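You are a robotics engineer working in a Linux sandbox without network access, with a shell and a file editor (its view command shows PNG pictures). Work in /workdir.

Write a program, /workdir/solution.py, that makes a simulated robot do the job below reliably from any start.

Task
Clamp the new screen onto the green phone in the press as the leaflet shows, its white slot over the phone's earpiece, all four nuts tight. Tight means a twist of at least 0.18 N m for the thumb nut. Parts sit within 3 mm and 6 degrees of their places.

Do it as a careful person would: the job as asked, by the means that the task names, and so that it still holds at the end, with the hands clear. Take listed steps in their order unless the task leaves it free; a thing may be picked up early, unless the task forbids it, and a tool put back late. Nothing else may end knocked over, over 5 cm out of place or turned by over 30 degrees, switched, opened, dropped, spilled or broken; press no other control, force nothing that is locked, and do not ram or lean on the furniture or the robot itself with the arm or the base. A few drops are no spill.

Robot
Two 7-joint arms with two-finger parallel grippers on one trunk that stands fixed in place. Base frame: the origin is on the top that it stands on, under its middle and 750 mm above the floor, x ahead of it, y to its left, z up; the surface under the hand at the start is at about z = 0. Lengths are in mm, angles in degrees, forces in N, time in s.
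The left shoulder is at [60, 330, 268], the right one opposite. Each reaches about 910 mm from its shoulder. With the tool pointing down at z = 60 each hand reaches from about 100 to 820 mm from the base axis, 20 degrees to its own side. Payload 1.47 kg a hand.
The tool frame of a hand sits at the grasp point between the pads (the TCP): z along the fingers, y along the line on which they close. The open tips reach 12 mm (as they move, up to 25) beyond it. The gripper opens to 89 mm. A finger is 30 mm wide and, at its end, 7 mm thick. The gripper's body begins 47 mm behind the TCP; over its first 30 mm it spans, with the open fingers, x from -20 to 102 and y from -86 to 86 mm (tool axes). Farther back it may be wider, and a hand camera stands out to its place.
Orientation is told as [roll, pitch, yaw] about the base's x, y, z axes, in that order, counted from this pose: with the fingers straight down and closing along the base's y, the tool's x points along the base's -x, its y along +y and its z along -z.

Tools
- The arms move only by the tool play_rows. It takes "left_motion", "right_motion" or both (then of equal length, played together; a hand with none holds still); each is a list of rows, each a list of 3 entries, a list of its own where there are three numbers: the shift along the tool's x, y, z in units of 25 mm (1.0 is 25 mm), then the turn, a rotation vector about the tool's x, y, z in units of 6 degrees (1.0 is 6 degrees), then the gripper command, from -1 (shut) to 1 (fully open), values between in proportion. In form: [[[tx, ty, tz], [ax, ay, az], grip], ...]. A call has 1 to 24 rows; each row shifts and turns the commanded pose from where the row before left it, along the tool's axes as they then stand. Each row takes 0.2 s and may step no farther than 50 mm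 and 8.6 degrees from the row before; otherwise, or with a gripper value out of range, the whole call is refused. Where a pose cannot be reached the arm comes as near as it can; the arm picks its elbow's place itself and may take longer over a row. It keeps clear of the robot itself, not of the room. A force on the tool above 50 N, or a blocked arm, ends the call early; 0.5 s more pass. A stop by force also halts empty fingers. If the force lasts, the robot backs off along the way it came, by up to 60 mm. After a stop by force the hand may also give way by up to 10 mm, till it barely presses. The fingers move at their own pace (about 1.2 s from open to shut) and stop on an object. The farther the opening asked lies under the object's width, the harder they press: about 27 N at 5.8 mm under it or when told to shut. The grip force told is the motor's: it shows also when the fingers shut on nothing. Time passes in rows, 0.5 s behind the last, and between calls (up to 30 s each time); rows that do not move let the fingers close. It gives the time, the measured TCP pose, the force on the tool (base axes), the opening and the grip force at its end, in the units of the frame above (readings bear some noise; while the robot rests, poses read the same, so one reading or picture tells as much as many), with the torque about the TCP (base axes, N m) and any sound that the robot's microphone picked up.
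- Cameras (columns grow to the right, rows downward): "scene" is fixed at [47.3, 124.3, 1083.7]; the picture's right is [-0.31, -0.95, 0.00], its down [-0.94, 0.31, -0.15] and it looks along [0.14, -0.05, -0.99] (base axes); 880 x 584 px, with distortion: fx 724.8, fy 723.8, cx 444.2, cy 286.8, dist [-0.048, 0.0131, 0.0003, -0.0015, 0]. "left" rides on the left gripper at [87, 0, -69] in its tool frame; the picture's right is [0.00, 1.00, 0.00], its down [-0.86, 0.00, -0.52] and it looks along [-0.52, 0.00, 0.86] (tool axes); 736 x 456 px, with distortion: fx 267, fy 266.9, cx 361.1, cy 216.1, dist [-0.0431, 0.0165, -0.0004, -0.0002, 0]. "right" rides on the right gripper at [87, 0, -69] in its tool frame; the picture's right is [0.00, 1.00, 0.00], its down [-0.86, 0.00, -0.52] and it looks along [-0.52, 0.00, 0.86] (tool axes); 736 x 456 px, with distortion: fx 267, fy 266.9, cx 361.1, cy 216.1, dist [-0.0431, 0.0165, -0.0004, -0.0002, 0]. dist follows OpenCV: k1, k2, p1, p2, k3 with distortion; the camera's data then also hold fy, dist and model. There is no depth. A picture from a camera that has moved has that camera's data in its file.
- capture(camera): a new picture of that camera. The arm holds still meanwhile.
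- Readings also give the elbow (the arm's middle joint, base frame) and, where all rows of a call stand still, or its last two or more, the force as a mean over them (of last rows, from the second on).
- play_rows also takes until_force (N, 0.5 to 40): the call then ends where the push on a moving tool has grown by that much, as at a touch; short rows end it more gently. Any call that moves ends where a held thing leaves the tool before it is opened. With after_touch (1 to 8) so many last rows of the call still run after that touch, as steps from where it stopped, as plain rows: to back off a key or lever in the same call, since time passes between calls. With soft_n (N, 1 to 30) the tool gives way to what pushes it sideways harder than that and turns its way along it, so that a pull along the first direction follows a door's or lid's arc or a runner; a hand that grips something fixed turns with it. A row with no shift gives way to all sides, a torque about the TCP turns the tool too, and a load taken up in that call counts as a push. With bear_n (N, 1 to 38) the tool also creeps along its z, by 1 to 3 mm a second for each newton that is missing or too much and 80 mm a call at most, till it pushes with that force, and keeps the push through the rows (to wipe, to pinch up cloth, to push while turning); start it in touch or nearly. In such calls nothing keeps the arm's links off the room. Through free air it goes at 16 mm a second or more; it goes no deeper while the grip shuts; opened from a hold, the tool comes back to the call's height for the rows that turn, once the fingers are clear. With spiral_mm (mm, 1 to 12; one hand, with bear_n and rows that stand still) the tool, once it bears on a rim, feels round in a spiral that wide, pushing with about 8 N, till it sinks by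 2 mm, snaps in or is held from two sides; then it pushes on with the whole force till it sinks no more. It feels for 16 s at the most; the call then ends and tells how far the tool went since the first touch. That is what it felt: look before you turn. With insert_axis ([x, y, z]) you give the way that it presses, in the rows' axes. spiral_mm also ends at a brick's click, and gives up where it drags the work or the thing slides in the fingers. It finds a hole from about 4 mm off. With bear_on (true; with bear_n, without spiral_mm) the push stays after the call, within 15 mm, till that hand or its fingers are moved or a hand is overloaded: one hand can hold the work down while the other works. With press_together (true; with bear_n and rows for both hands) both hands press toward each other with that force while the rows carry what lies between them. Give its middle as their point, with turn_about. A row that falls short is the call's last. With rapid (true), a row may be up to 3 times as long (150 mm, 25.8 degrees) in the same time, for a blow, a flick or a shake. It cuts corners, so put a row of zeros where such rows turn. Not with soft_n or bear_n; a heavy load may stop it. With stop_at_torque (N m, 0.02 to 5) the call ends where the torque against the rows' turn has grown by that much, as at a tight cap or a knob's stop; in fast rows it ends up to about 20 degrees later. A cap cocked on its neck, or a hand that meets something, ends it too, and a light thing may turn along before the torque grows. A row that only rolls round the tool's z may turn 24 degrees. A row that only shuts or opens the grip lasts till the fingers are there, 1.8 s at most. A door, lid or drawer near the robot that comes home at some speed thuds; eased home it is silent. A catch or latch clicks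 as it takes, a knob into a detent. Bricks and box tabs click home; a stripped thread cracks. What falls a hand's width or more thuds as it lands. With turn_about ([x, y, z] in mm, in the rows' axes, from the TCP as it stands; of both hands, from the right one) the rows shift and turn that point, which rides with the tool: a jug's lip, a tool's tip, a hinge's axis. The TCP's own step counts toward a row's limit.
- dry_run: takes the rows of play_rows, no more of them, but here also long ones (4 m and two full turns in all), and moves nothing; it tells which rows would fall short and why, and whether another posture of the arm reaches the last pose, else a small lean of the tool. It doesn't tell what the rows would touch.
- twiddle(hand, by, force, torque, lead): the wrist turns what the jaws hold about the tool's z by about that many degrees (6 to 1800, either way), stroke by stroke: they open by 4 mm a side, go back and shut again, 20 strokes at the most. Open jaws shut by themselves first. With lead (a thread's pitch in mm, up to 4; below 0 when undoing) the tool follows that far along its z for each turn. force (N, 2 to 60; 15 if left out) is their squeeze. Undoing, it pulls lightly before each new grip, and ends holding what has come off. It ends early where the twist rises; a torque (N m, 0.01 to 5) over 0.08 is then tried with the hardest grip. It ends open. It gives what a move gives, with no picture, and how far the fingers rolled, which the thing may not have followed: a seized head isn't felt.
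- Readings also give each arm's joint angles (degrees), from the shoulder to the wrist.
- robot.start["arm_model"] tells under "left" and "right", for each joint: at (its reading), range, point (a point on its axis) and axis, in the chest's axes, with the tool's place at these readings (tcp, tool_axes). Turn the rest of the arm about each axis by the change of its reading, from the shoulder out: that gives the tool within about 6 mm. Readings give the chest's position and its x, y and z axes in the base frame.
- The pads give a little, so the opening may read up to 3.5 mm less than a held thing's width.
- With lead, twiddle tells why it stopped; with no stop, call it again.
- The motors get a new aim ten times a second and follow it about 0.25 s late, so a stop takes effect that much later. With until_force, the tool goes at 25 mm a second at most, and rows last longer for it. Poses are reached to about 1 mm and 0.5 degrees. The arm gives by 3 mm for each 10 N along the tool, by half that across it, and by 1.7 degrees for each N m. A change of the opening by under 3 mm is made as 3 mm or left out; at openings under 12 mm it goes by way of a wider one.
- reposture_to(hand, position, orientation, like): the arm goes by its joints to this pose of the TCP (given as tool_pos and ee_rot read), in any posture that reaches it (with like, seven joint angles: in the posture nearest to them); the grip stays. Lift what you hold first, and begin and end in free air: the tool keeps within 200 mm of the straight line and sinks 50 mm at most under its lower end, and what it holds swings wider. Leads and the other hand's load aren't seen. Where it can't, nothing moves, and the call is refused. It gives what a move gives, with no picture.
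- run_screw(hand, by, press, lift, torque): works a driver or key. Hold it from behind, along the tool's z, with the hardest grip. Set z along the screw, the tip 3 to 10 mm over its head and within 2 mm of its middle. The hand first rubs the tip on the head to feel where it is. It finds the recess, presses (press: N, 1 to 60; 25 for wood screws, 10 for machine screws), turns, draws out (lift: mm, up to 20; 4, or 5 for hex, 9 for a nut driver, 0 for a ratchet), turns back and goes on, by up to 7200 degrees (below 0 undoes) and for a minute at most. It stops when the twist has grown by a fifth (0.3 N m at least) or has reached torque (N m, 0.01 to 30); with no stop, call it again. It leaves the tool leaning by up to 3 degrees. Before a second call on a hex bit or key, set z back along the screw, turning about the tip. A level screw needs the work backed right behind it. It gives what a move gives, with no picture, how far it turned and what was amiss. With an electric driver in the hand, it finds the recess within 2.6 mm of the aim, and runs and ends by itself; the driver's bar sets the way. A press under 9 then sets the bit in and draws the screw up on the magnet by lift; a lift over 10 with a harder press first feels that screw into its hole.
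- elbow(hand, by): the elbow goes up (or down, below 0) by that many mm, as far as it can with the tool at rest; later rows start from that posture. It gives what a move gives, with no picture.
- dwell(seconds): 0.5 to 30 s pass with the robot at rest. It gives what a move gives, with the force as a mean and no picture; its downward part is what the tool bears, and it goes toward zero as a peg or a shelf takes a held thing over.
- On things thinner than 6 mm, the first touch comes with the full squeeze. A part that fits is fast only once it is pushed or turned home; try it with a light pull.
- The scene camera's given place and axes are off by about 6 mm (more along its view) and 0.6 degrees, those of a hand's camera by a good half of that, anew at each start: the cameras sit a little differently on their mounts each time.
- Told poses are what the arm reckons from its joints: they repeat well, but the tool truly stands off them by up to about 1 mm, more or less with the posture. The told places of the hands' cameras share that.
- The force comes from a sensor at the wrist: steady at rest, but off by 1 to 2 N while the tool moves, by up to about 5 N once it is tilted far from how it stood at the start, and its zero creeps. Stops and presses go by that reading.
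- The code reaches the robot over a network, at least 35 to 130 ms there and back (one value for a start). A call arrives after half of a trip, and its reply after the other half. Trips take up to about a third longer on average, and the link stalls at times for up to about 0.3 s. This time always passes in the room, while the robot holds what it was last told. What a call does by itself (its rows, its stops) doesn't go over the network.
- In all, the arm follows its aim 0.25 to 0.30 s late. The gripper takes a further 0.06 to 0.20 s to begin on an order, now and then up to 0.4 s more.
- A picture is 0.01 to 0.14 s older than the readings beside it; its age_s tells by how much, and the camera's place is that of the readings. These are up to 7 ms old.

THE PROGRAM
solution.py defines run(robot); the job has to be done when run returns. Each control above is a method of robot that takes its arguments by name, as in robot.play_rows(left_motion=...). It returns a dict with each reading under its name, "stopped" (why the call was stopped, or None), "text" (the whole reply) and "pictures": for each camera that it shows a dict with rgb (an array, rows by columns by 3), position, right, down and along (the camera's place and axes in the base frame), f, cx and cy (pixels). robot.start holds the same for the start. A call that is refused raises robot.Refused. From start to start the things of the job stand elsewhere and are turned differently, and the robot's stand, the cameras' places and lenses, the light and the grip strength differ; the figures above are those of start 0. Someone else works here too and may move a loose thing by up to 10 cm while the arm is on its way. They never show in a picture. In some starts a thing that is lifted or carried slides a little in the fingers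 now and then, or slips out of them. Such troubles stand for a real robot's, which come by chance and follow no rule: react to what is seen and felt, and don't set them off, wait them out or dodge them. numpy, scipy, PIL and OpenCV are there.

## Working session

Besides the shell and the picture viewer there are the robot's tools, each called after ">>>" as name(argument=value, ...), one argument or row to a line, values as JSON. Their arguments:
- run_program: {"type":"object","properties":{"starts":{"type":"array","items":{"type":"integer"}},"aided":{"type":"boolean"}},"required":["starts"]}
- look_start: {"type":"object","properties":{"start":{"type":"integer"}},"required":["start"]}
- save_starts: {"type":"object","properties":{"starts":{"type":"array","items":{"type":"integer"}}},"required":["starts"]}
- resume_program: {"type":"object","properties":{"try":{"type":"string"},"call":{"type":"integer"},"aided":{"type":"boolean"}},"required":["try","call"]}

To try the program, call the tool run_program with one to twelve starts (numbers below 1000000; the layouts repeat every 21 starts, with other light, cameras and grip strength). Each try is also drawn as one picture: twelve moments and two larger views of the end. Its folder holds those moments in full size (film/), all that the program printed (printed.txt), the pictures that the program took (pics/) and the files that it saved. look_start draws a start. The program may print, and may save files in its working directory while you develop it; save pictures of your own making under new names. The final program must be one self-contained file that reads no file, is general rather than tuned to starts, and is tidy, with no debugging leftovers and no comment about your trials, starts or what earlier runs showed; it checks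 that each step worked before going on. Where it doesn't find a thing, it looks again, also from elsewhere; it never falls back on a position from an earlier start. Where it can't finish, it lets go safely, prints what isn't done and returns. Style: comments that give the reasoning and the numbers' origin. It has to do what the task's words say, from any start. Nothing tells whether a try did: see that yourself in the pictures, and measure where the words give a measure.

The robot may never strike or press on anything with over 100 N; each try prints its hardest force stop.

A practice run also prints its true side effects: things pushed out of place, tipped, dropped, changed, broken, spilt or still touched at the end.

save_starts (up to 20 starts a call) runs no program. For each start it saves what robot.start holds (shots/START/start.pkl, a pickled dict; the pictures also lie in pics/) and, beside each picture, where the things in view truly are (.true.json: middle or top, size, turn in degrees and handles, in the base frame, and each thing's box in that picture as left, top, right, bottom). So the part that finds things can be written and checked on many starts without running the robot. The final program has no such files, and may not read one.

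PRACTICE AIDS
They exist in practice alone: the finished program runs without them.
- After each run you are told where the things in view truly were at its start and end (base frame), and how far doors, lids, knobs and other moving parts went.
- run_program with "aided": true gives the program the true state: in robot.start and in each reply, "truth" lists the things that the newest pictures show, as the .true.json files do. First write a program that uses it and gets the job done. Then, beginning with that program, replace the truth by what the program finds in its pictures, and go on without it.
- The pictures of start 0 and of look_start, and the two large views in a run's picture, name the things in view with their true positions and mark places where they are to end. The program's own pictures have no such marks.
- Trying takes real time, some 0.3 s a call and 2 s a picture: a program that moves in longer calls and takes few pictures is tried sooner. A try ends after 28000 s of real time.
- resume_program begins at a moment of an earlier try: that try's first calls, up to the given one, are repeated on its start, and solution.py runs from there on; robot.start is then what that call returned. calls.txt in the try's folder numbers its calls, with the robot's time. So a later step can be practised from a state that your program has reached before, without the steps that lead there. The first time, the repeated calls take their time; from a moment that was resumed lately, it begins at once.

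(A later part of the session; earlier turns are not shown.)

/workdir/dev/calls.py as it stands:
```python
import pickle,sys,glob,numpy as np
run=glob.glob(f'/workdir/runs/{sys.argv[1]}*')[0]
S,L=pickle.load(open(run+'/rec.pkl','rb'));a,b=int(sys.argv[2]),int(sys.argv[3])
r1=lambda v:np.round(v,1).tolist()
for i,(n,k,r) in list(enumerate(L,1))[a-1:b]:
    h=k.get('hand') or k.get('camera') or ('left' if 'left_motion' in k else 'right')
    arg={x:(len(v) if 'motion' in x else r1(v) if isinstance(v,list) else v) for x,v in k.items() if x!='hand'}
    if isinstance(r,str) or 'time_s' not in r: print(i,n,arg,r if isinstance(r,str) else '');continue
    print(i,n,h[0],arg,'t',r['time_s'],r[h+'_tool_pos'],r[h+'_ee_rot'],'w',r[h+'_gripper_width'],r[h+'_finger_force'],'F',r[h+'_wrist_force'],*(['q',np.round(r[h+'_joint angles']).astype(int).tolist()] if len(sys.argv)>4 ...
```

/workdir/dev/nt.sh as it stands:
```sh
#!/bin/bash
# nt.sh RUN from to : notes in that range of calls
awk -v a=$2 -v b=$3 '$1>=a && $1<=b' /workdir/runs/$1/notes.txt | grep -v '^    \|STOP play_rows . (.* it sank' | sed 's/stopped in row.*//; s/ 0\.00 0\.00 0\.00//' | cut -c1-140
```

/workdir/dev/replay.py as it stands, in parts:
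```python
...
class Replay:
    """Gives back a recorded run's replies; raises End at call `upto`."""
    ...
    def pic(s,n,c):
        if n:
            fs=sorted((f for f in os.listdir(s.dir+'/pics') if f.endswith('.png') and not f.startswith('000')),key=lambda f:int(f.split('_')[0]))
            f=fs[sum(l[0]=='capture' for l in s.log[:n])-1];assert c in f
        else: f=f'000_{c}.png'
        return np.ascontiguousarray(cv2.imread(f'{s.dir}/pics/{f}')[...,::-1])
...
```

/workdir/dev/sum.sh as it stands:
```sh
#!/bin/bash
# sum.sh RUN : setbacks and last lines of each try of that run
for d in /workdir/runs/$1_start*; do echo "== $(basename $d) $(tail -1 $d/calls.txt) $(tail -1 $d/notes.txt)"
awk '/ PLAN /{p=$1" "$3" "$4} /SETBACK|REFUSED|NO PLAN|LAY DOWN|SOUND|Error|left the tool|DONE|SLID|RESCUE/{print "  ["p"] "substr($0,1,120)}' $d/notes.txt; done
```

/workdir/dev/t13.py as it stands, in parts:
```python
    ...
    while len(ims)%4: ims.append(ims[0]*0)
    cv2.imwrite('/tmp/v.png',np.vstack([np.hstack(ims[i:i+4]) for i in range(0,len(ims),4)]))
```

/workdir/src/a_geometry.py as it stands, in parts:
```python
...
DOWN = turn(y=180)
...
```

```bash
cd /workdir; mkdir -p bak/025; cp src/* bak/025/; dev/sum.sh 025; for s in 116 121 106; do echo == $s; grep -E 'touch|rubbed|settled|NUT|twiddle' runs/025_start$s/notes.txt | cut -c1-130; done
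```

```text
== 025_start105 468 1005.4 s play_rows cpu 60
  [23 stop right] 29 REFUSED reposture_to it found no way there; nothing moved
  [23 stop right] 30 REFUSED reposture_to it found no way there; nothing moved
  [23 stop right] 31 REFUSED reposture_to it found no way there; nothing moved
  [23 stop right] 31 SETBACK there is no free way for the right hand
  [31 stop right] 35 SETBACK the right arm could not carry the stop that way
  [445 nut left] 447 REFUSED reposture_to it found no way there; nothing moved
  [445 nut left] 449 REFUSED reposture_to it found no way there; nothing moved
  [445 nut left] 450 REFUSED reposture_to it found no way there; nothing moved
  [445 nut left] 450 SETBACK there is no free way for the left hand
  [450 nut left] 452 REFUSED reposture_to it found no way there; nothing moved
  [450 nut left] 453 REFUSED reposture_to it found no way there; nothing moved
  [450 nut left] 454 REFUSED reposture_to it found no way there; nothing moved
  [450 nut left] 454 SETBACK there is no free way for the left hand
  [454 nut left] 456 REFUSED reposture_to it found no way there; nothing moved
  [454 nut left] 457 REFUSED reposture_to it found no way there; nothing moved
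  [454 nut left] 458 REFUSED reposture_to it found no way there; nothing moved
  [454 nut left] 458 SETBACK there is no free way for the left hand
  [458 nut left] 460 REFUSED reposture_to it found no way there; nothing moved
  [458 nut left] 461 REFUSED reposture_to it found no way there; nothing moved
  [458 nut left] 462 REFUSED reposture_to it found no way there; nothing moved
  [458 nut left] 462 SETBACK there is no free way for the left hand
  [462 nut left] 464 REFUSED reposture_to it found no way there; nothing moved
  [462 nut left] 465 REFUSED reposture_to it found no way there; nothing moved
  [462 nut left] 466 REFUSED reposture_to it found no way there; nothing moved
  [462 nut left] 466 SETBACK there is no free way for the left hand
  [466 nut left] 468 REFUSED reposture_to it found no way there; nothing moved
  [466 nut left] 469 REFUSED reposture_to it found no way there; nothing moved
  [466 nut left] 470 REFUSED reposture_to it found no way there; nothing moved
  [466 nut left] 470 SETBACK there is no free way for the left hand
  [470 nut left] 472 REFUSED reposture_to it found no way there; nothing moved
  [470 nut left] 473 REFUSED reposture_to it found no way there; nothing moved
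  [470 nut left] 474 REFUSED reposture_to it found no way there; nothing moved
  [470 nut left] 474 SETBACK there is no free way for the left hand
  [474 nut left] 476 REFUSED reposture_to it found no way there; nothing moved
  [474 nut left] 477 REFUSED reposture_to it found no way there; nothing moved
  [474 nut left] 478 REFUSED reposture_to it found no way there; nothing moved
  [474 nut left] 478 SETBACK there is no free way for the left hand
  [478 nut left] 480 REFUSED reposture_to it found no way there; nothing moved
  [478 nut left] 481 REFUSED reposture_to it found no way there; nothing moved
  [478 nut left] 482 REFUSED reposture_to it found no way there; nothing moved
  [478 nut left] 482 SETBACK there is no free way for the left hand
  [482 nut left] 484 REFUSED reposture_to it found no way there; nothing moved
  [482 nut left] 485 REFUSED reposture_to it found no way there; nothing moved
  [482 nut left] 486 REFUSED reposture_to it found no way there; nothing moved
  [482 nut left] 486 SETBACK there is no free way for the left hand
  [486 nut left] 488 REFUSED reposture_to it found no way there; nothing moved
  [486 nut left] 489 REFUSED reposture_to it found no way there; nothing moved
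  [486 nut left] 490 REFUSED reposture_to it found no way there; nothing moved
  [486 nut left] 490 SETBACK there is no free way for the left hand
  [490 nut left] 492 REFUSED reposture_to it found no way there; nothing moved
  [490 nut left] 493 REFUSED reposture_to it found no way there; nothing moved
  [490 nut left] 494 REFUSED reposture_to it found no way there; nothing moved
  [490 nut left] 494 SETBACK there is no free way for the left hand
  [494 nut left] 496 REFUSED reposture_to it found no way there; nothing moved
  [494 nut left] 497 REFUSED reposture_to it found no way there; nothing moved
  [494 nut left] 498 REFUSED reposture_to it found no way there; nothing moved
  [494 nut left] 498 SETBACK there is no free way for the left hand
  [498 nut left] 500 REFUSED reposture_to it found no way there; nothing moved
  [498 nut left] 501 REFUSED reposture_to it found no way there; nothing moved
  [498 nut left] 502 REFUSED reposture_to it found no way there; nothing moved
  [498 nut left] 502 SETBACK there is no free way for the left hand
  [502 nut left] 504 REFUSED reposture_to it found no way there; nothing moved
  [502 nut left] 505 REFUSED reposture_to it found no way there; nothing moved
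  [502 nut left] 506 REFUSED reposture_to it found no way there; nothing moved
  [502 nut left] 506 SETBACK there is no free way for the left hand
  [506 nut left] 508 REFUSED reposture_to it found no way there; nothing moved
  [506 nut left] 509 REFUSED reposture_to it found no way there; nothing moved
  [506 nut left] 510 REFUSED reposture_to it found no way there; nothing moved
  [506 nut left] 510 SETBACK there is no free way for the left hand
  [510 nut left] 512 REFUSED reposture_to it found no way there; nothing moved
  [510 nut left] 513 REFUSED reposture_to it found no way there; nothing moved
  [510 nut left] 514 REFUSED reposture_to it found no way there; nothing moved
  [510 nut left] 514 SETBACK there is no free way for the left hand
  [514 nut left] 516 REFUSED reposture_to it found no way there; nothing moved
  [514 nut left] 517 REFUSED reposture_to it found no way there; nothing moved
  [514 nut left] 518 REFUSED reposture_to it found no way there; nothing moved
  [514 nut left] 518 SETBACK there is no free way for the left hand
  [518 nut left] 520 REFUSED reposture_to it found no way there; nothing moved
  [518 nut left] 521 REFUSED reposture_to it found no way there; nothing moved
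  [518 nut left] 522 REFUSED reposture_to it found no way there; nothing moved
  [518 nut left] 522 SETBACK there is no free way for the left hand
  [522 nut left] 524 REFUSED reposture_to it found no way there; nothing moved
  [522 nut left] 525 REFUSED reposture_to it found no way there; nothing moved
  [522 nut left] 526 REFUSED reposture_to it found no way there; nothing moved
  [522 nut left] 526 SETBACK there is no free way for the left hand
  [526 nut left] 528 REFUSED reposture_to it found no way there; nothing moved
  [526 nut left] 529 REFUSED reposture_to it found no way there; nothing moved
  [526 nut left] 530 REFUSED reposture_to it found no way there; nothing moved
  [526 nut left] 530 SETBACK there is no free way for the left hand
  [530 nut left] 532 REFUSED reposture_to it found no way there; nothing moved
  [530 nut left] 533 REFUSED reposture_to it found no way there; nothing moved
  [530 nut left] 534 REFUSED reposture_to it found no way there; nothing moved
  [530 nut left] 534 SETBACK there is no free way for the left hand
  [534 nut left] 536 REFUSED reposture_to it found no way there; nothing moved
  [534 nut left] 537 REFUSED reposture_to it found no way there; nothing moved
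  [534 nut left] 538 REFUSED reposture_to it found no way there; nothing moved
  [534 nut left] 538 SETBACK there is no free way for the left hand
  [538 nut left] 540 REFUSED reposture_to it found no way there; nothing moved
  [538 nut left] 541 REFUSED reposture_to it found no way there; nothing moved
  [538 nut left] 542 REFUSED reposture_to it found no way there; nothing moved
  [538 nut left] 542 SETBACK there is no free way for the left hand
  [542 nut left] 544 REFUSED reposture_to it found no way there; nothing moved
  [542 nut left] 545 REFUSED reposture_to it found no way there; nothing moved
  [542 nut left] 546 REFUSED reposture_to it found no way there; nothing moved
  [542 nut left] 546 SETBACK there is no free way for the left hand
  [546 PLAN nut] 546 NO PLAN nut
== 025_start106 618 1552.0 s reposture_to cpu 89
  [100 stop left] 104 SETBACK the stop is not where it was
  [149 stop left] 160 SETBACK there is no way to carry the stop
  [149 stop left] 161 LAY DOWN [278 506 0.00]
  [536 nut left] 618 DONE
== 025_start116 483 1386.1 s reposture_to cpu 42
  [403 nut right] 483 DONE
== 025_start121 515 1480.7 s reposture_to cpu 47
  [92 stop right] 98 REFUSED reposture_to it found no way there; nothing moved
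  [92 stop right] 99 REFUSED reposture_to it found no way there; nothing moved
  [92 stop right] 100 REFUSED reposture_to it found no way there; nothing moved
  [92 stop right] 100 SETBACK there is no free way for the right hand
  [100 stop right] 105 SETBACK the right arm could not carry the stop that way
  [105 stop right] 108 REFUSED reposture_to it found no way there; nothing moved
  [105 stop right] 110 REFUSED reposture_to it found no way there; nothing moved
  [105 stop right] 111 REFUSED reposture_to it found no way there; nothing moved
  [105 stop right] 111 SETBACK there is no free way for the right hand
  [439 nut left] 521 DONE
== 116
189 touch [-0.28 0.36 0.76 -0.10 -0.17 0.17] [-0.20 -0.70 2.1] None
190 rubbed [-0.35 0.65 0.86 -0.10 -0.17 0.17] [0.40 0.00 2.7] None
192 rubbed [-0.45 0.21 0.76 -0.10 -0.17 0.17] [-0.60 -0.60 2.8] None
195 settled [-0.18 -0.71 0.21 -0.01 -0.01 -0.04] 0.97
350 twiddle 1020 60 None
351 twiddle 780 58 None
371 twiddle 1090 61 None
372 twiddle 710 59 None
398 twiddle 950 61 None
399 twiddle 750 58 None
400 twiddle 100 58 None
420 twiddle 970 62 None
421 twiddle 830 58 None
427 NUT 0 [0.51 0.26 -0.92 0.00 0.00 -0.00] 56 0.72
429 STOP twiddle it turns too hard, or the strokes slip, at about 0.24 N m
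429 twiddle 405 61 it turns too hard, or the strokes slip, at about 0.24 N m
434 NUT 2 [0.30 -0.04 -1.8 0.00 0.00 -0.00] 54 0.74
436 STOP twiddle the twist at the wrist rose to the torque asked for
436 twiddle 362 60 the twist at the wrist rose to the torque asked for
441 NUT 1 [-0.16 0.06 -0.65 0.00 0.00 0.00] 56 0.83
443 STOP twiddle the twist at the wrist rose to the torque asked for
443 twiddle 412 59 the twist at the wrist rose to the torque asked for
448 NUT 3 [-0.04 0.13 -1.5 0.00 0.00 -0.00] 55 0.87
450 STOP twiddle the twist at the wrist rose to the torque asked for
450 twiddle 446 61 the twist at the wrist rose to the torque asked for
455 NUT 0 [0.26 0.36 -1.6 0.00 0.00 -0.00] 53 0.81
457 STOP twiddle the twist at the wrist rose to the torque asked for
457 twiddle 10.0 60 the twist at the wrist rose to the torque asked for
462 NUT 2 [-0.01 -0.16 -2.0 0.00 0.00 0.00] 53 0.93
464 STOP twiddle the twist at the wrist rose to the torque asked for
464 twiddle 1.0 60 the twist at the wrist rose to the torque asked for
468 NUT 1 [-0.05 0.04 -0.22 0.00 0.00 0.00] 55 0.87
470 STOP twiddle the twist at the wrist rose to the torque asked for
470 twiddle 10.0 60 the twist at the wrist rose to the torque asked for
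475 NUT 3 [-0.05 -0.02 -0.50 0.00 0.00 0.00] 54 0.91
477 STOP twiddle the twist at the wrist rose to the torque asked for
477 twiddle 0.00 60 the twist at the wrist rose to the torque asked for
== 121
229 touch [0.35 -0.58 -0.37 0.11 -0.01 0.22] [-1.1 -0.20 3.5] None
230 rubbed [0.36 -0.58 -0.47 0.11 0.09 0.12] [0.60 -1.4 2.1] None
232 rubbed [0.65 -0.63 -0.47 0.11 0.09 0.12] [0.40 -1.6 2.5] None
235 settled [-0.00 0.00 0.00 0.00 0.00 -0.00] 0.00
387 twiddle 970 62 None
388 twiddle 780 58 None
389 twiddle 50 58 None
409 twiddle 1020 60 None
410 twiddle 780 57 None
435 twiddle 910 63 None
436 twiddle 890 59 None
462 twiddle 1030 62 None
463 twiddle 770 59 None
469 NUT 0 [-0.01 0.02 -0.21 0.00 0.00 -0.00] 56 0.85
471 STOP twiddle the twist at the wrist rose to the torque asked for
471 twiddle 422 61 the twist at the wrist rose to the torque asked for
476 NUT 2 [0.26 -0.18 -1.0 0.00 0.00 0.00] 55 0.73
478 STOP twiddle the twist at the wrist rose to the torque asked for
478 twiddle 494 59 the twist at the wrist rose to the torque asked for
483 NUT 1 [0.17 0.08 0.03 0.00 0.00 -0.00] 56 0.80
485 STOP twiddle the twist at the wrist rose to the torque asked for
485 twiddle 609 59 the twist at the wrist rose to the torque asked for
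489 NUT 3 [-0.12 0.23 -0.62 0.00 0.00 0.00] 56 0.80
491 STOP twiddle the twist at the wrist rose to the torque asked for
491 twiddle 467 59 the twist at the wrist rose to the torque asked for
496 NUT 0 [0.23 0.16 -0.44 0.00 0.00 0.00] 54 0.94
498 STOP twiddle the twist at the wrist rose to the torque asked for
498 twiddle 1.0 60 the twist at the wrist rose to the torque asked for
503 NUT 2 [0.08 0.07 -1.5 0.00 0.00 -0.00] 53 0.89
505 STOP twiddle the twist at the wrist rose to the torque asked for
505 twiddle 1.0 60 the twist at the wrist rose to the torque asked for
510 NUT 1 [-0.04 0.29 -0.86 0.00 0.00 -0.00] 53 0.91
512 STOP twiddle the twist at the wrist rose to the torque asked for
512 twiddle 10.0 60 the twist at the wrist rose to the torque asked for
516 NUT 3 [0.05 0.08 -0.13 0.00 0.00 0.00] 55 0.87
518 STOP twiddle the twist at the wrist rose to the torque asked for
518 twiddle 1.0 60 the twist at the wrist rose to the torque asked for
== 106
274 touch [0.25 -0.04 0.03 -0.01 0.21 -0.04] [-1.2 -0.40 3.4] None
275 rubbed [0.23 0.24 0.03 -0.01 0.21 -0.04] [-0.70 -0.80 3.7] None
277 rubbed [0.25 -0.04 -0.07 0.09 0.31 -0.04] [0.40 -0.90 2.8] None
280 settled [-0.66 -0.08 0.75 0.02 -0.05 0.18] 0.98
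452 twiddle 1170 61 None
453 twiddle 630 58 None
474 twiddle 1010 63 None
475 twiddle 790 60 None
512 twiddle 1160 61 None
513 twiddle 640 57 None
559 twiddle 1030 61 None
560 twiddle 770 57 None
566 NUT 0 [0.00 0.40 -0.48 0.00 0.00 0.00] 56 0.69
568 STOP twiddle the twist at the wrist rose to the torque asked for
568 twiddle 671 61 the twist at the wrist rose to the torque asked for
573 NUT 2 [0.46 0.28 -0.14 0.00 0.00 -0.00] 56 0.63
575 STOP twiddle it turns too hard, or the strokes slip, at about 0.24 N m
575 twiddle 400 61 it turns too hard, or the strokes slip, at about 0.24 N m
580 NUT 1 [-0.04 0.01 -0.36 0.00 0.00 0.00] 56 0.89
582 STOP twiddle the twist at the wrist rose to the torque asked for
582 twiddle 452 59 the twist at the wrist rose to the torque asked for
587 NUT 3 [0.00 0.24 -0.39 0.00 0.00 0.00] 56 0.83
589 STOP twiddle the twist at the wrist rose to the torque asked for
589 twiddle 413 60 the twist at the wrist rose to the torque asked for
593 NUT 0 [0.30 -0.00 -0.01 0.00 0.00 -0.00] 54 0.89
595 STOP twiddle the twist at the wrist rose to the torque asked for
595 twiddle 2.0 59 the twist at the wrist rose to the torque asked for
599 NUT 2 [0.55 0.32 -0.44 0.00 0.00 0.00] 55 0.78
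601 STOP twiddle the twist at the wrist rose to the torque asked for
601 twiddle 2.0 60 the twist at the wrist rose to the torque asked for
605 NUT 1 [0.16 0.13 -0.33 0.00 0.00 -0.00] 54 0.78
607 STOP twiddle the twist at the wrist rose to the torque asked for
607 twiddle 11.0 59 the twist at the wrist rose to the torque asked for
613 NUT 3 [0.44 -0.01 -0.84 0.00 0.00 0.00] 54 0.85
615 STOP twiddle the twist at the wrist rose to the torque asked for
615 twiddle 11.0 60 the twist at the wrist rose to the torque asked for
```

View /workdir/runs/025_start116/film.png

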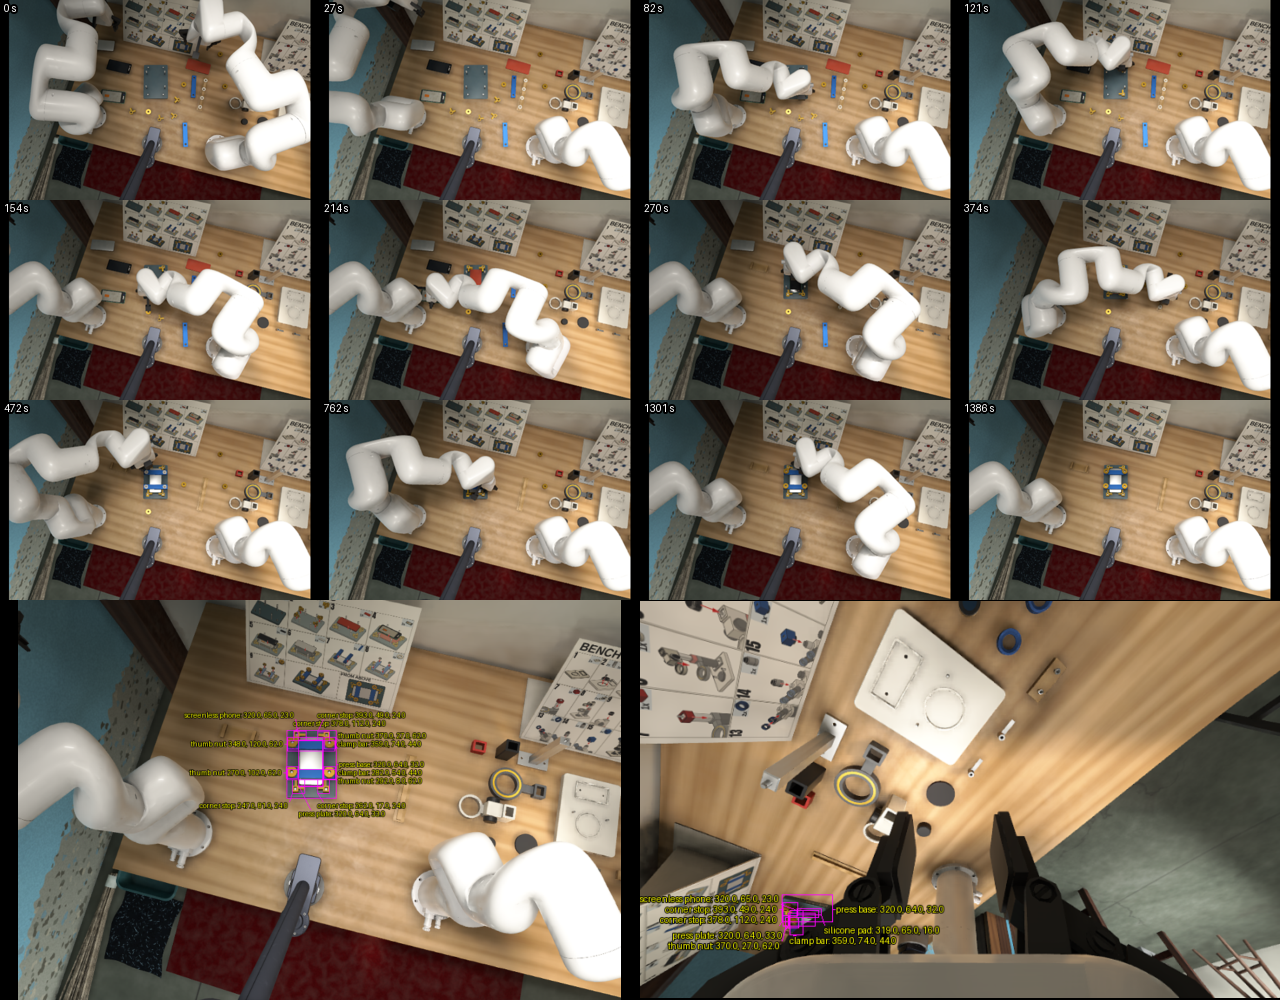

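```bash
cd /workdir; cat > dev/sum.sh <<'E'
#!/bin/bash
# sum.sh RUN : setbacks and last lines of each try of that run
for d in /workdir/runs/$1_start*; do echo "== $(basename $d) $(tail -1 $d/calls.txt) $(tail -1 $d/notes.txt) refused $(grep -c REFUSED $d/notes.txt)"
awk '/ PLAN /{p=$1" "$3" "$4} /SETBACK|NO PLAN|LAY DOWN|SOUND|Error|left the tool|DONE|SLID|RESCUE|50 N|blocked/{print "  ["p"] "substr($0,1,120)}' $d/notes.txt | head -${2:-14}; done
E
grep -n 'STOP' runs/025_start105/notes.txt | cut -c1-150 | head; grep -E 'PLAN (washer|nut)' runs/025_start105/notes.txt | head -9| cut -c1-120; python3 dev/calls.py 025_start105 22 36 q | cut -c1-260; sed -n 20,36p runs/025_start105/calls.txt
```

```text
24:52 STOP play_rows 2 (right hand): it sank and bears again, or is held from two sides; the commanded pose is now the measured one
40:79 STOP play_rows 2 (left hand): it sank and bears again, or is held from two sides; the commanded pose is now the measured one
56:103 STOP play_rows 2 (right hand): it sank and bears again, or is held from two sides; the commanded pose is now the measured one
82:142 STOP play_rows 2 (right hand): it sank and bears again, or is held from two sides; the commanded pose is now the measured one
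206:314 STOP play_rows 2 (left hand): it sank and bears again, or is held from two sides; the commanded pose is now the measured one
259:377 STOP play_rows 2 (left hand): it sank and bears again, or is held from two sides; the commanded pose is now the measured one
276:397 STOP play_rows 2 (left hand): the force on the tool passed its limit at 50 N (the readings are from after the stop); the comm
298 PLAN washer left [392 -98 10.0] 1 0.57 [54 29 -2.2 112 1.7 39 51]
320 PLAN washer left [342 -98 10.0] 0 0.58 [59 25 -1.9 119 1.4 36 56]
341 PLAN washer left [292 -98 10.0] 2 0.80 [60 21 1.6 125 -1.0 34 62]
361 PLAN washer left [241 -98 10.0] 3 0.89 [66 18.1 1.1 130 -0.63 32 67]
380 PLAN nut left [205 40 0.00] 0 0.49 [64 -1.5 -0.96 159 -0.06 23 -26]
402 PLAN nut left [452 -82 0.00] 1 0.53 [45 34 1.9 104 -1.6 41 -42]
423 PLAN nut left [326 -174 0.00] 2 0.93 [60 34 2.8 104 -2.4 42 64]
445 PLAN nut left [187 -213 0.00] 3 1.2 [77 32 0.02 107 -0.01 40 -12.5]
450 PLAN nut left [187 -213 0.00] 3 1.2 [77 32 0.01 108 -0.01 40 108]
22 reposture_to l {'position': [408.6, 499.8, 314.8], 'orientation': [-0.1, 31.1, 0.1], 'like': [-22.8, 7.0, 3.9, 94.0, -10.6, 108.4, 160.5]} t 40.0 [408.2, 500.6, 314.7] [-0.1, 31.3, -0.1] w 88.9 0.0 F [1.2, 0.5, -0.3] q [-18, 7, -2, 94, -10, 109, 160] 
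23 capture {'camera': 'left'} 
24 reposture_to l {'position': [319.9, 698.7, 340.2], 'orientation': [0.0, -0.0, -125.0], 'like': [-54.9, -5.2, -0.0, 104.3, 0.0, 80.9, 0.1]} t 60.0 [319.4, 698.8, 340.1] [0.0, 0.0, -124.8] w 88.9 0.0 F [0.0, 0.4, -0.3] q [-51, -6, -4, 105, 0, 81, 0] 
25 play_rows r {'right_motion': 1} t 61.5 [320.8, -700.5, 340.3] [-0.1, -0.1, 125.2] w 44.0 0.1 F [0.1, -0.1, -0.3] q [-54, -5, -1, 104, 0, 81, 0] 
26 reposture_to r {'position': [256.6, -607.8, 340.3], 'orientation': [-0.1, -0.1, 125.1], 'like': [-54.1, -26.8, -0.7, 124.1, -0.2, 82.8, 0.3]} t 62.8 [256.2, -607.6, 340.5] [-0.1, 0.0, 125.2] w 44.0 0.1 F [0.1, -0.2, 0.1] q [-53, -27, -1, 124, 0, 83, 0] 
27 reposture_to r {'position': [400.6, -342.5, 340.9], 'orientation': [-0.1, 0.0, -173.5], 'like': [4.5, -27.1, -5.3, 124.1, -2.4, 82.8, -6.3]} t 65.5 [399.6, -343.3, 340.7] [0.0, 0.0, -173.6] w 44.0 0.0 F [-0.1, -0.6, -0.3] q [4, -27, -5, 124, -2, 83, -6] 
28 reposture_to r {'position': [278.8, -68.1, 340.3], 'orientation': [-0.0, -0.1, -112.3], 'like': [62.3, -27.3, -9.4, 124.2, -4.3, 82.8, -13.2]} t 68.1 [279.4, -68.8, 340.8] [0.0, -0.1, -112.4] w 44.0 0.0 F [0.1, -0.5, -0.1] q [60, -27, -8, 124, -3, 83, -14] 
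29 reposture_to {'position': [200.5, 219.6, 110.3], 'orientation': [-0.0, -0.1, -112.3], 'like': [75.7, 25.5, -0.0, 103.1, 0.0, 51.4, 8.0]} it found no way there; nothing moved
30 reposture_to {'position': [200.5, 219.6, 110.3], 'orientation': [-0.0, -0.1, -112.3], 'like': [75.7, 25.5, -0.0, 103.1, 0.0, 51.4, 8.0]} it found no way there; nothing moved
31 reposture_to {'position': [200.5, 219.6, 170.3], 'orientation': [-0.0, -0.1, -112.3], 'like': [75.7, 21.1, -0.0, 99.3, 0.0, 59.6, 8.0]} it found no way there; nothing moved
32 reposture_to r {'position': [207.3, 221.4, 110.3], 'orientation': [-0.0, -0.1, 157.7], 'like': [75.1, 26.2, 0.0, 102.0, -0.0, 51.8, 97.5]} t 72.1 [207.5, 221.2, 109.6] [0.0, -0.2, 157.8] w 44.0 0.0 F [0.0, -0.5, 0.0] q [73, 26, 2, 102, -1, 52, 98] 
33 play_rows r {'right_motion': 1} t 73.0 [207.6, 220.8, 104.7] [0.0, -0.2, 157.9] w 44.0 0.2 F [0.1, -0.4, -0.2] q [73, 27, 2, 102, -1, 51, 98] 
34 capture {'camera': 'right'} 
35 dry_run {'right_motion': 24} 
36 play_rows r {'right_motion': 1} t 75.0 [207.9, 221.1, 111.4] [-0.1, -0.2, 157.9] w 44.0 0.0 F [-0.1, -0.3, -0.1] q [73, 26, 2, 102, -1, 52, 98] 
20 36.7 s reposture_to
21 36.7 s capture
22 40.0 s reposture_to
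23 40.0 s capture
24 60.0 s reposture_to
25 61.5 s play_rows
26 62.8 s reposture_to
27 65.5 s reposture_to
28 68.1 s reposture_to
29 72.1 s reposture_to
30 73.0 s play_rows
31 73.1 s capture
32 73.4 s dry_run
33 75.0 s play_rows
34 79.3 s reposture_to
35 80.3 s play_rows
36 80.3 s capture
```

```bash
cd /workdir; dev/nt.sh 025_start105 44 55; echo ...; dev/nt.sh 025_start105 361 401; python3 dev/calls.py 025_start105 374 380 | cut -c1-220;  python3 dev/calls.py 025_start105 394 398 | cut -c1-220; python3 dev/calls.py 025_start105 443 450 q | cut -c1-250
```

```text
44 grip -0.10 [-0.10 -0.20 -0.20]
45 follow [-0.27 -0.28 0.20] 0.86
47 held [0.44 0.02 -0.44 -0.14 0.15 -0.05] 0.83
47 press [-0.23 0.75 0.36 0.00 0.00 -0.04] 0.36 0.65
49 held [0.55 0.05 -0.50 -0.13 -0.03 -0.13] 0.83
49 press [0.42 0.20 0.17 0.00 0.00 0.16] 0.54 0.65
49 miss [-0.53 -0.02 18.0 -0.06 0.19 -0.17]
51 down [-0.29 0.19 10.5 -0.06 0.09 -0.17] [0.00 -0.70 -0.10] 
52 spiral [-0.03 0.67 -0.73 0.04 0.09 -0.17] 
55 press [0.14 -0.28 -0.23 0.00 0.00 -0.13] 0.31 0.83
55 placed [0.01 -0.06 -0.03 -0.05 -0.01 -0.09] 0.97
55 SNAP 55
55 PLAN stop left [311 470 0.00] 3 1.8 [-27 -6.2 -2.3 164 -0.65 22 75]
...
361 press [0.19 -0.39 0.03 0.00 0.00 0.05] 1.1 0.75
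361 placed [-1.5 0.00 0.73 0.03 -0.13 -0.00] 0.54
361 follow [-2.2 0.05 -0.00] 0.56
361 SNAP 361
361 PLAN washer left [241 -98 10.0] 3 0.89 [66 18.1 1.1 130 -0.63 32 67]
364 follow [-0.05 1.1 0.00] 0.81
367 follow [-0.61 0.05 0.00] 0.91
369 grip 0.00 [-0.30 -0.60 0.40]
370 follow [-0.83 -0.42 0.00] 0.80
372 held [0.36 -0.10 0.11 -0.07 -0.36 -0.00] 0.72
372 press [-0.48 0.43 0.15 0.00 0.00 0.01] 1.3 0.75
374 held [0.38 0.01 0.13 0.02 -0.41 -0.00] 0.75
374 press [-0.24 -0.16 0.01 0.00 0.00 -0.01] 1.3 0.71
374 miss [-0.40 0.47 19.1 -0.03 -0.30 -0.13]
376 down [-0.75 0.21 11.5 -0.03 0.10 0.17] [-0.40 -0.90 0.10] 
377 spiral [-2.0 0.74 0.80 -0.73 0.10 0.07] 
380 press [0.64 -0.17 -0.37 0.00 0.00 0.05] 0.89 0.72
380 placed [-0.29 0.52 0.04 -0.03 -0.06 0.00] 0.74
380 follow [-0.34 0.54 -0.00] 0.74
380 SNAP 380
380 PLAN nut left [205 40 0.00] 0 0.49 [64 -1.5 -0.96 159 -0.06 23 -26]
384 follow [0.75 2.0 0.00] 0.58
387 follow [-0.38 1.0 0.00] 0.82
389 grip -0.70 [-0.60 -0.70 0.00]
390 follow [-0.23 -0.15 0.00] 0.95
392 held [0.03 0.11 -0.13 0.18 0.08 0.00] 0.95
392 press [-0.37 -0.98 0.31 0.00 0.00 0.27] 1.2 0.66
394 held [0.04 0.04 -0.13 0.00 0.10 0.00] 0.97
394 press [0.18 0.01 -0.15 0.00 0.00 -0.23] 1.1 0.68
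394 miss [-0.10 0.43 14.5 0.03 0.07 0.23]
396 down [-0.85 -0.12 12.6 0.02 0.17 0.23] [-0.80 -0.90 -0.30] 
397 STOP play_rows 2 (left hand): the force on the tool passed its limit at 50 N (the readings are from after the stop); the comm
397 spiral [-0.36 1.4 5.3 -0.07 -0.23 -0.27] 
398 twiddle 1060 61 None
399 twiddle 740 58 None
374 capture {'camera': 'left'} 
375 play_rows l {'left_motion': 1} t 499.1 [361.1, 275.9, 90.3] [0.3, -0.2, -124.1] w 20.0 24.4 F [0.0, -0.6, -0.3] 
376 play_rows l {'left_motion': 5, 'until_force': 5} t 500.3 [360.3, 275.9, 86.2] [0.2, -0.1, -124.3] w 20.0 24.6 F [-0.4, -0.9, 0.1] stopped in row 3 (left hand): the force on the tool changed by as much
377 play_rows l {'left_motion': 2, 'bear_n': 8, 'spiral_mm': 3} t 503.4 [358.9, 275.3, 75.5] [0.9, -0.1, -124.4] w 20.0 24.7 F [-0.4, -0.3, 1.9] stopped in row 2 (left hand): it sank and bears again, or is held from
378 play_rows l {'left_motion': 1} t 504.6 [358.9, 275.3, 75.6] [0.8, -0.1, -124.4] w 29.9 0.0 F [-0.1, -0.4, 0.8] 
379 play_rows l {'left_motion': 3} t 505.8 [358.0, 275.5, 150.1] [0.9, 0.0, -124.4] w 29.9 0.0 F [-0.1, -0.8, -0.1] 
380 capture {'camera': 'left'} 
394 capture {'camera': 'left'} 
395 play_rows l {'left_motion': 1} t 523.7 [353.0, 180.5, 97.5] [0.0, 0.0, 115.9] w 26.8 20.9 F [-1.4, 0.6, 2.3] 
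396 play_rows l {'left_motion': 5, 'until_force': 5} t 524.8 [352.7, 180.5, 96.8] [0.1, 0.0, 115.8] w 26.8 16.8 F [-0.8, -0.9, -0.3] stopped in row 3 (left hand): the force on the tool changed by as much
397 play_rows l {'left_motion': 2, 'bear_n': 8, 'spiral_mm': 3} t 528.0 [352.3, 182.0, 89.5] [-0.3, 0.1, 115.3] w 26.4 15.8 F [-2.8, -0.6, -0.6] stopped in row 2 (left hand): the force on the tool passed its limit a
398 twiddle l {'by': 1800.0, 'lead': 1.25, 'torque': 0.06} t 594.0 [352.5, 180.4, 85.6] [-0.3, -1.2, -44.8] w 40.7 0.0 F [0.1, -0.7, -0.3] 
443 play_rows l {'left_motion': 1} t 965.8 [439.9, 269.3, 81.9] [-0.9, -0.8, 115.7] w 38.5 0.1 F [-1.1, -0.2, 0.3] q [7, -1, 2, 146, -2, 35, -53] 
444 play_rows l {'left_motion': 3} t 966.9 [439.5, 267.7, 157.4] [-0.9, -0.8, 115.7] w 38.5 0.0 F [-0.7, -0.1, 0.4] q [7, -11, 3, 141, -1, 50, -54] 
445 capture {'camera': 'left'} 
446 play_rows l {'left_motion': 1} t 968.3 [439.6, 267.8, 156.9] [-0.9, -0.8, 115.7] w 38.5 0.1 F [-1.0, -0.1, 0.4] q [7, -11, 3, 141, -1, 50, -54] 
447 reposture_to {'position': [186.4, -213.9, 109.6], 'orientation': [-0.0, -0.0, 90.7], 'like': [76.9, 24.0, 0.0, 105.4, -0.0, 50.6, -12.5]} it found no way there; nothing moved
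448 play_rows l {'left_motion': 1} t 969.2 [439.5, 267.8, 169.9] [-0.9, -0.8, 115.7] w 38.5 0.1 F [-1.3, 0.0, -0.1] q [7, -12, 2, 140, -1, 52, -54] 
449 reposture_to {'position': [186.4, -213.9, 109.6], 'orientation': [-0.0, -0.0, 90.7], 'like': [76.9, 24.0, 0.0, 105.4, -0.0, 50.6, -12.5]} it found no way there; nothing moved
450 reposture_to {'position': [186.4, -213.9, 169.6], 'orientation': [-0.0, -0.0, 90.7], 'like': [76.9, 19.5, 0.0, 101.6, -0.0, 58.9, -12.5]} it found no way there; nothing moved
```

```bash
cd /workdir; grep -h -E ' (PLAN|down|spiral)' runs/025_start1{16,21,06}/notes.txt | awk '/PLAN/{k=$3" "$4; next} {print k, $0}' | grep -E 'stop|washer|bar' | sed 's/stopped in row.*/S/' | cut -c1-110 | head -70
```

```text
stop left 40 down [0.51 0.44 10.6 -0.23 -0.00 0.12] [0.20 -0.10 1.1] S
stop left 41 spiral [0.44 0.08 -0.28 0.17 0.40 -0.28] S
stop left 60 down [0.00 -0.23 10.2 -0.07 0.11 -0.19] [0.10 0.00 -0.10] S
stop left 61 spiral [0.25 0.01 -0.61 0.53 -0.09 0.41] None
stop right 87 down [0.14 0.32 -0.01 0.09 0.23 0.02] [-0.50 -0.20 1.0] S
stop right 106 down [-0.04 0.96 9.4 0.09 0.17 -0.25] [-0.40 0.10 0.20] S
stop right 107 down [0.07 0.81 0.10 -0.02 -0.53 0.45] [-0.60 2.2 1.0] None
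phone right 164 down [-0.17 -0.61 8.8 -0.07 0.13 0.08] [-0.10 0.20 -0.90] S
bar left 237 down [-0.15 -0.48 -0.25 -0.10 -0.06 -0.29] [0.20 0.30 1.5] None
bar left 256 down [-0.73 0.03 0.29 0.10 0.01 -0.02] [0.00 0.00 0.60] S
washer left 274 down [-0.42 -0.20 12.2 -0.19 -0.01 0.21] [-0.10 0.00 -0.10] S
washer left 275 spiral [-0.77 1.5 1.2 0.71 0.89 -0.59] None
washer left 294 down [-0.09 0.13 1.6 0.05 0.05 0.14] [0.20 -0.40 0.30] None
washer left 312 down [0.17 -0.13 1.9 -0.02 -0.14 0.21] [0.10 -0.10 0.20] None
washer left 330 down [-0.01 0.11 1.6 -0.19 -0.00 -0.33] [-0.10 -0.10 0.40] None
nut left 349 down [-0.12 0.44 7.7 -0.00 -0.25 -0.01] [0.20 -0.20 0.50] S
nut left 370 down [-0.63 0.25 7.4 0.11 -0.09 -0.10] [-0.10 -1.1 -2.2] S
nut right 397 down [-0.05 0.61 6.7 -0.20 0.22 0.02] [0.40 -0.10 0.90] S
nut right 419 down [0.36 0.71 7.0 0.07 0.11 -0.03] [0.40 -0.20 1.3] S
stop left 39 down [-0.33 0.16 10.8 -0.07 0.17 0.12] [0.20 0.20 0.30] S
stop left 40 spiral [-0.46 -0.05 0.00 0.03 -0.33 0.22] S
stop right 63 down [-0.08 0.08 0.43 -0.11 0.11 0.24] [0.20 -0.60 0.20] S
stop left 88 down [0.46 -0.33 11.1 -0.05 0.06 0.22] [-0.20 -0.20 0.70] S
stop left 89 spiral [-0.47 0.31 -0.82 -0.15 0.46 0.21] S
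stop left 129 down [1.1 0.09 -0.56 -0.16 0.14 0.17] [-0.20 0.10 0.30] S
stop left 149 down [-0.31 -0.22 10.7 -0.01 0.13 -0.06] [-0.10 -0.10 0.10] S
stop left 150 spiral [-0.02 0.06 -0.95 -0.41 -0.37 0.14] S
pad left 169 down [-0.27 -0.02 0.03 0.02 -0.05 0.12] [0.30 0.10 -0.40] S
phone left 185 down [-0.30 0.44 0.02 -0.06 0.11 -0.18] [0.30 0.10 0.40] S
bar left 271 down [0.73 -0.34 0.20 0.14 0.07 0.25] [-0.10 0.20 0.60] S
bar left 290 down [0.42 0.06 -0.11 0.06 -0.08 -0.02] [0.30 -0.10 0.40] S
washer left 308 down [-0.07 -0.31 2.5 -0.29 -0.16 -0.41] [-0.20 -0.10 0.10] None
washer left 326 down [0.71 -0.01 12.4 -0.21 -0.03 -0.02] [-0.30 0.10 -0.10] S
washer left 327 spiral [0.38 -0.25 6.3 0.09 -0.33 0.08] S
washer left 328 down [0.58 -0.34 5.1 -0.01 0.17 0.18] [-3.3 1.8 6.7] None
washer left 329 down [0.84 -0.36 4.2 -0.11 0.07 0.18] [-3.1 0.30 8.0] None
washer left 347 down [-0.29 -0.15 1.6 -0.02 -0.08 0.09] [-0.10 0.20 0.50] None
washer left 365 down [0.03 -0.08 12.4 0.05 -0.05 0.15] [-0.20 0.30 0.10] S
washer left 366 spiral [-3.0 0.20 1.9 -0.74 -0.95 0.14] S
nut left 386 down [0.07 0.14 7.3 -0.08 -0.10 0.25] [-0.40 0.50 0.30] S
nut left 408 down [-0.25 -0.30 7.1 -0.04 0.15 0.34] [-0.30 -0.20 0.40] S
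nut right 433 down [1.0 0.81 15.1 0.53 -0.36 -0.33] [0.90 -0.70 1.5] S
nut right 434 spiral [-2.4 -0.43 9.5 0.43 -0.16 -0.33] S
nut left 461 down [-0.32 0.08 7.7 -0.18 0.05 0.05] [0.80 -1.4 0.10] S
stop left 39 down [0.00 -0.02 10.3 -0.14 -0.05 -0.10] [0.00 0.10 0.50] S
stop left 40 spiral [-0.73 0.03 -0.51 -0.04 0.05 0.20] S
stop left 59 down [0.46 0.23 11.0 0.23 -0.19 -0.04] [-0.30 0.20 0.80] S
stop left 60 spiral [-0.04 -0.69 -0.51 0.03 0.11 -0.04] S
stop left 77 down [0.09 -0.31 0.08 0.16 -0.15 -0.13] [0.70 -0.10 -0.50] S
stop left 97 down [-0.14 -0.28 -0.45 -0.15 -0.04 0.39] [0.00 0.00 0.80] S
stop left 146 down [0.75 0.24 0.19 -0.10 -0.00 -0.30] [0.90 -0.60 -0.30] S
stop left 210 down [0.00 -0.14 10.7 -0.18 0.04 -0.02] [-0.40 0.20 0.70] S
stop left 211 spiral [1.1 -0.07 -1.1 -0.28 0.04 -0.02] S
pad left 230 down [0.32 -0.34 -0.88 0.09 -0.10 -0.14] [-0.30 0.10 0.60] S
plate left 296 down [-0.13 0.47 1.2 0.17 -0.06 -0.00] [-0.60 0.20 -1.2] S
bar left 316 down [0.15 -0.04 24 -0.02 0.03 0.02] [-0.30 0.10 -0.30] S
bar left 317 spiral [-0.66 0.15 -1.5 -1.1 -0.07 -0.28] S
bar right 336 down [-0.29 0.09 0.27 0.00 0.12 -0.09] [0.00 0.40 0.40] S
bar left 359 down [-0.37 0.42 -0.24 -0.03 -0.13 0.30] [-1.1 -0.30 0.70] S
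washer left 377 down [0.33 -0.56 12.3 -0.10 0.16 -0.08] [-1.1 -0.50 0.60] S
washer left 378 spiral [-0.99 0.09 0.86 -0.20 0.06 0.02] S
washer left 396 down [0.42 -0.11 1.9 -0.11 -0.03 0.29] [-0.70 0.00 0.70] None
washer left 414 down [0.41 0.56 1.8 -0.08 0.09 0.15] [-0.70 -0.20 0.40] None
washer left 432 down [0.28 -0.14 2.1 0.26 0.18 0.03] [-0.70 -0.40 0.50] None
nut left 451 down [0.37 -0.48 6.6 -0.08 -0.12 0.17] [0.30 -0.40 -1.7] S
nut left 473 down [-0.04 -0.02 7.0 0.09 -0.13 0.09] [-0.90 -0.60 0.80] S
nut left 491 down [-0.06 -0.48 -0.08 -0.02 -0.01 -0.04] [-0.70 -0.60 0.20] S
nut left 511 down [-0.53 -0.40 5.6 -0.07 -0.16 0.25] [-1.3 -0.90 1.4] S
nut left 558 down [0.29 0.43 5.7 0.08 -0.03 -0.17] [-1.4 -0.50 1.0] S
```

```bash
cd /workdir; dev/nt.sh 025_start105 310 361 | grep -v 'follow\|press\|SNAP\|grip'; cat > dev/pics.py <<'E'
# pics.py RUN half call call ... : crops round the fingertips of those captures -> /tmp/v.png
from replay import *
R=Replay(sys.argv[1]);h=int(sys.argv[2]);ims=[]
for n in map(int,sys.argv[3:]):
    while R.log[n-1][0]!='capture': n+=1
    c=R.log[n-1][1]['camera'];im=R.pic(n,c)[...,::-1]
    if h: im=np.pad(im,((200,200),(200,200),(0,0)))[200+230-h:200+230+h,200+361-h:200+361+h];im=cv2.resize(im,(400,400),interpolation=cv2.INTER_CUBIC)
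    im=np.ascontiguousarray(im);cv2.putText(im,str(n),(5,20),0,.7,(0,255,0),2);ims.append(im)
w=4 if h else 2
while len(ims)%w: ims.append(ims[0]*0)
cv2.imwrite('/tmp/v.png',np.vstack([np.hstack(ims[i:i+w]) for i in range(0,len(ims),w)]))
E
cd dev; python3 pics.py 025_start105 100 311 316 333 338 354 359 380 394
```

```text
311 held [0.11 -0.31 0.03 -0.52 0.08 -0.00] 0.65
311 miss [-0.32 1.0 18.6 -0.15 0.07 0.11]
313 down [-0.25 -0.19 12.1 -0.05 0.07 0.11] [-0.90 -0.40 0.40] 
314 spiral [6.8 -1.2 5.9 -0.05 -0.43 -0.09] 
315 down [4.8 -0.37 5.4 -0.25 -0.53 0.31] [6.4 3.8 4.0] None
316 down [2.4 -0.59 4.1 -0.15 -0.53 0.21] [8.3 5.2 8.7] None
320 placed [0.38 -0.08 -0.13 -0.00 -0.02 0.02] 0.67
320 PLAN washer left [342 -98 10.0] 0 0.58 [59 25 -1.9 119 1.4 36 56]
331 held [0.03 -0.18 0.05 -0.33 0.10 0.00] 0.80
333 held [0.09 -0.17 0.02 -0.32 0.05 0.00] 0.82
333 miss [-0.21 -0.23 19.4 0.01 -0.21 -0.23]
335 down [-0.53 0.01 10.9 0.01 -0.21 0.27] [-0.60 -0.60 0.30] 
336 down [-0.92 -0.06 9.4 -0.19 0.19 -0.23] [-0.40 -0.70 -0.20] 
337 down [0.15 -0.01 6.8 0.01 -0.01 0.07] [-6.8 -0.30 11.5] None
341 placed [-1.1 -0.18 0.62 0.01 -0.06 -0.01] 0.67
341 PLAN washer left [292 -98 10.0] 2 0.80 [60 21 1.6 125 -1.0 34 62]
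352 held [0.41 0.03 0.10 -0.00 -0.53 0.00] 0.65
354 held [0.28 0.11 0.09 0.11 -0.30 0.00] 0.68
354 miss [-0.87 0.48 18.7 0.10 0.21 0.21]
356 down [-0.52 -0.15 10.7 -0.10 0.02 -0.09] [-0.20 -0.70 0.50] 
357 down [-0.86 -0.27 9.1 0.00 0.21 -0.09] [-0.60 -0.70 0.10] 
358 down [-0.70 -0.19 8.6 -0.00 -0.29 -0.19] [-0.80 -0.60 0.40] 
361 placed [-1.5 0.00 0.73 0.03 -0.13 -0.00] 0.54
361 PLAN washer left [241 -98 10.0] 3 0.89 [66 18.1 1.1 130 -0.63 32 67]
```

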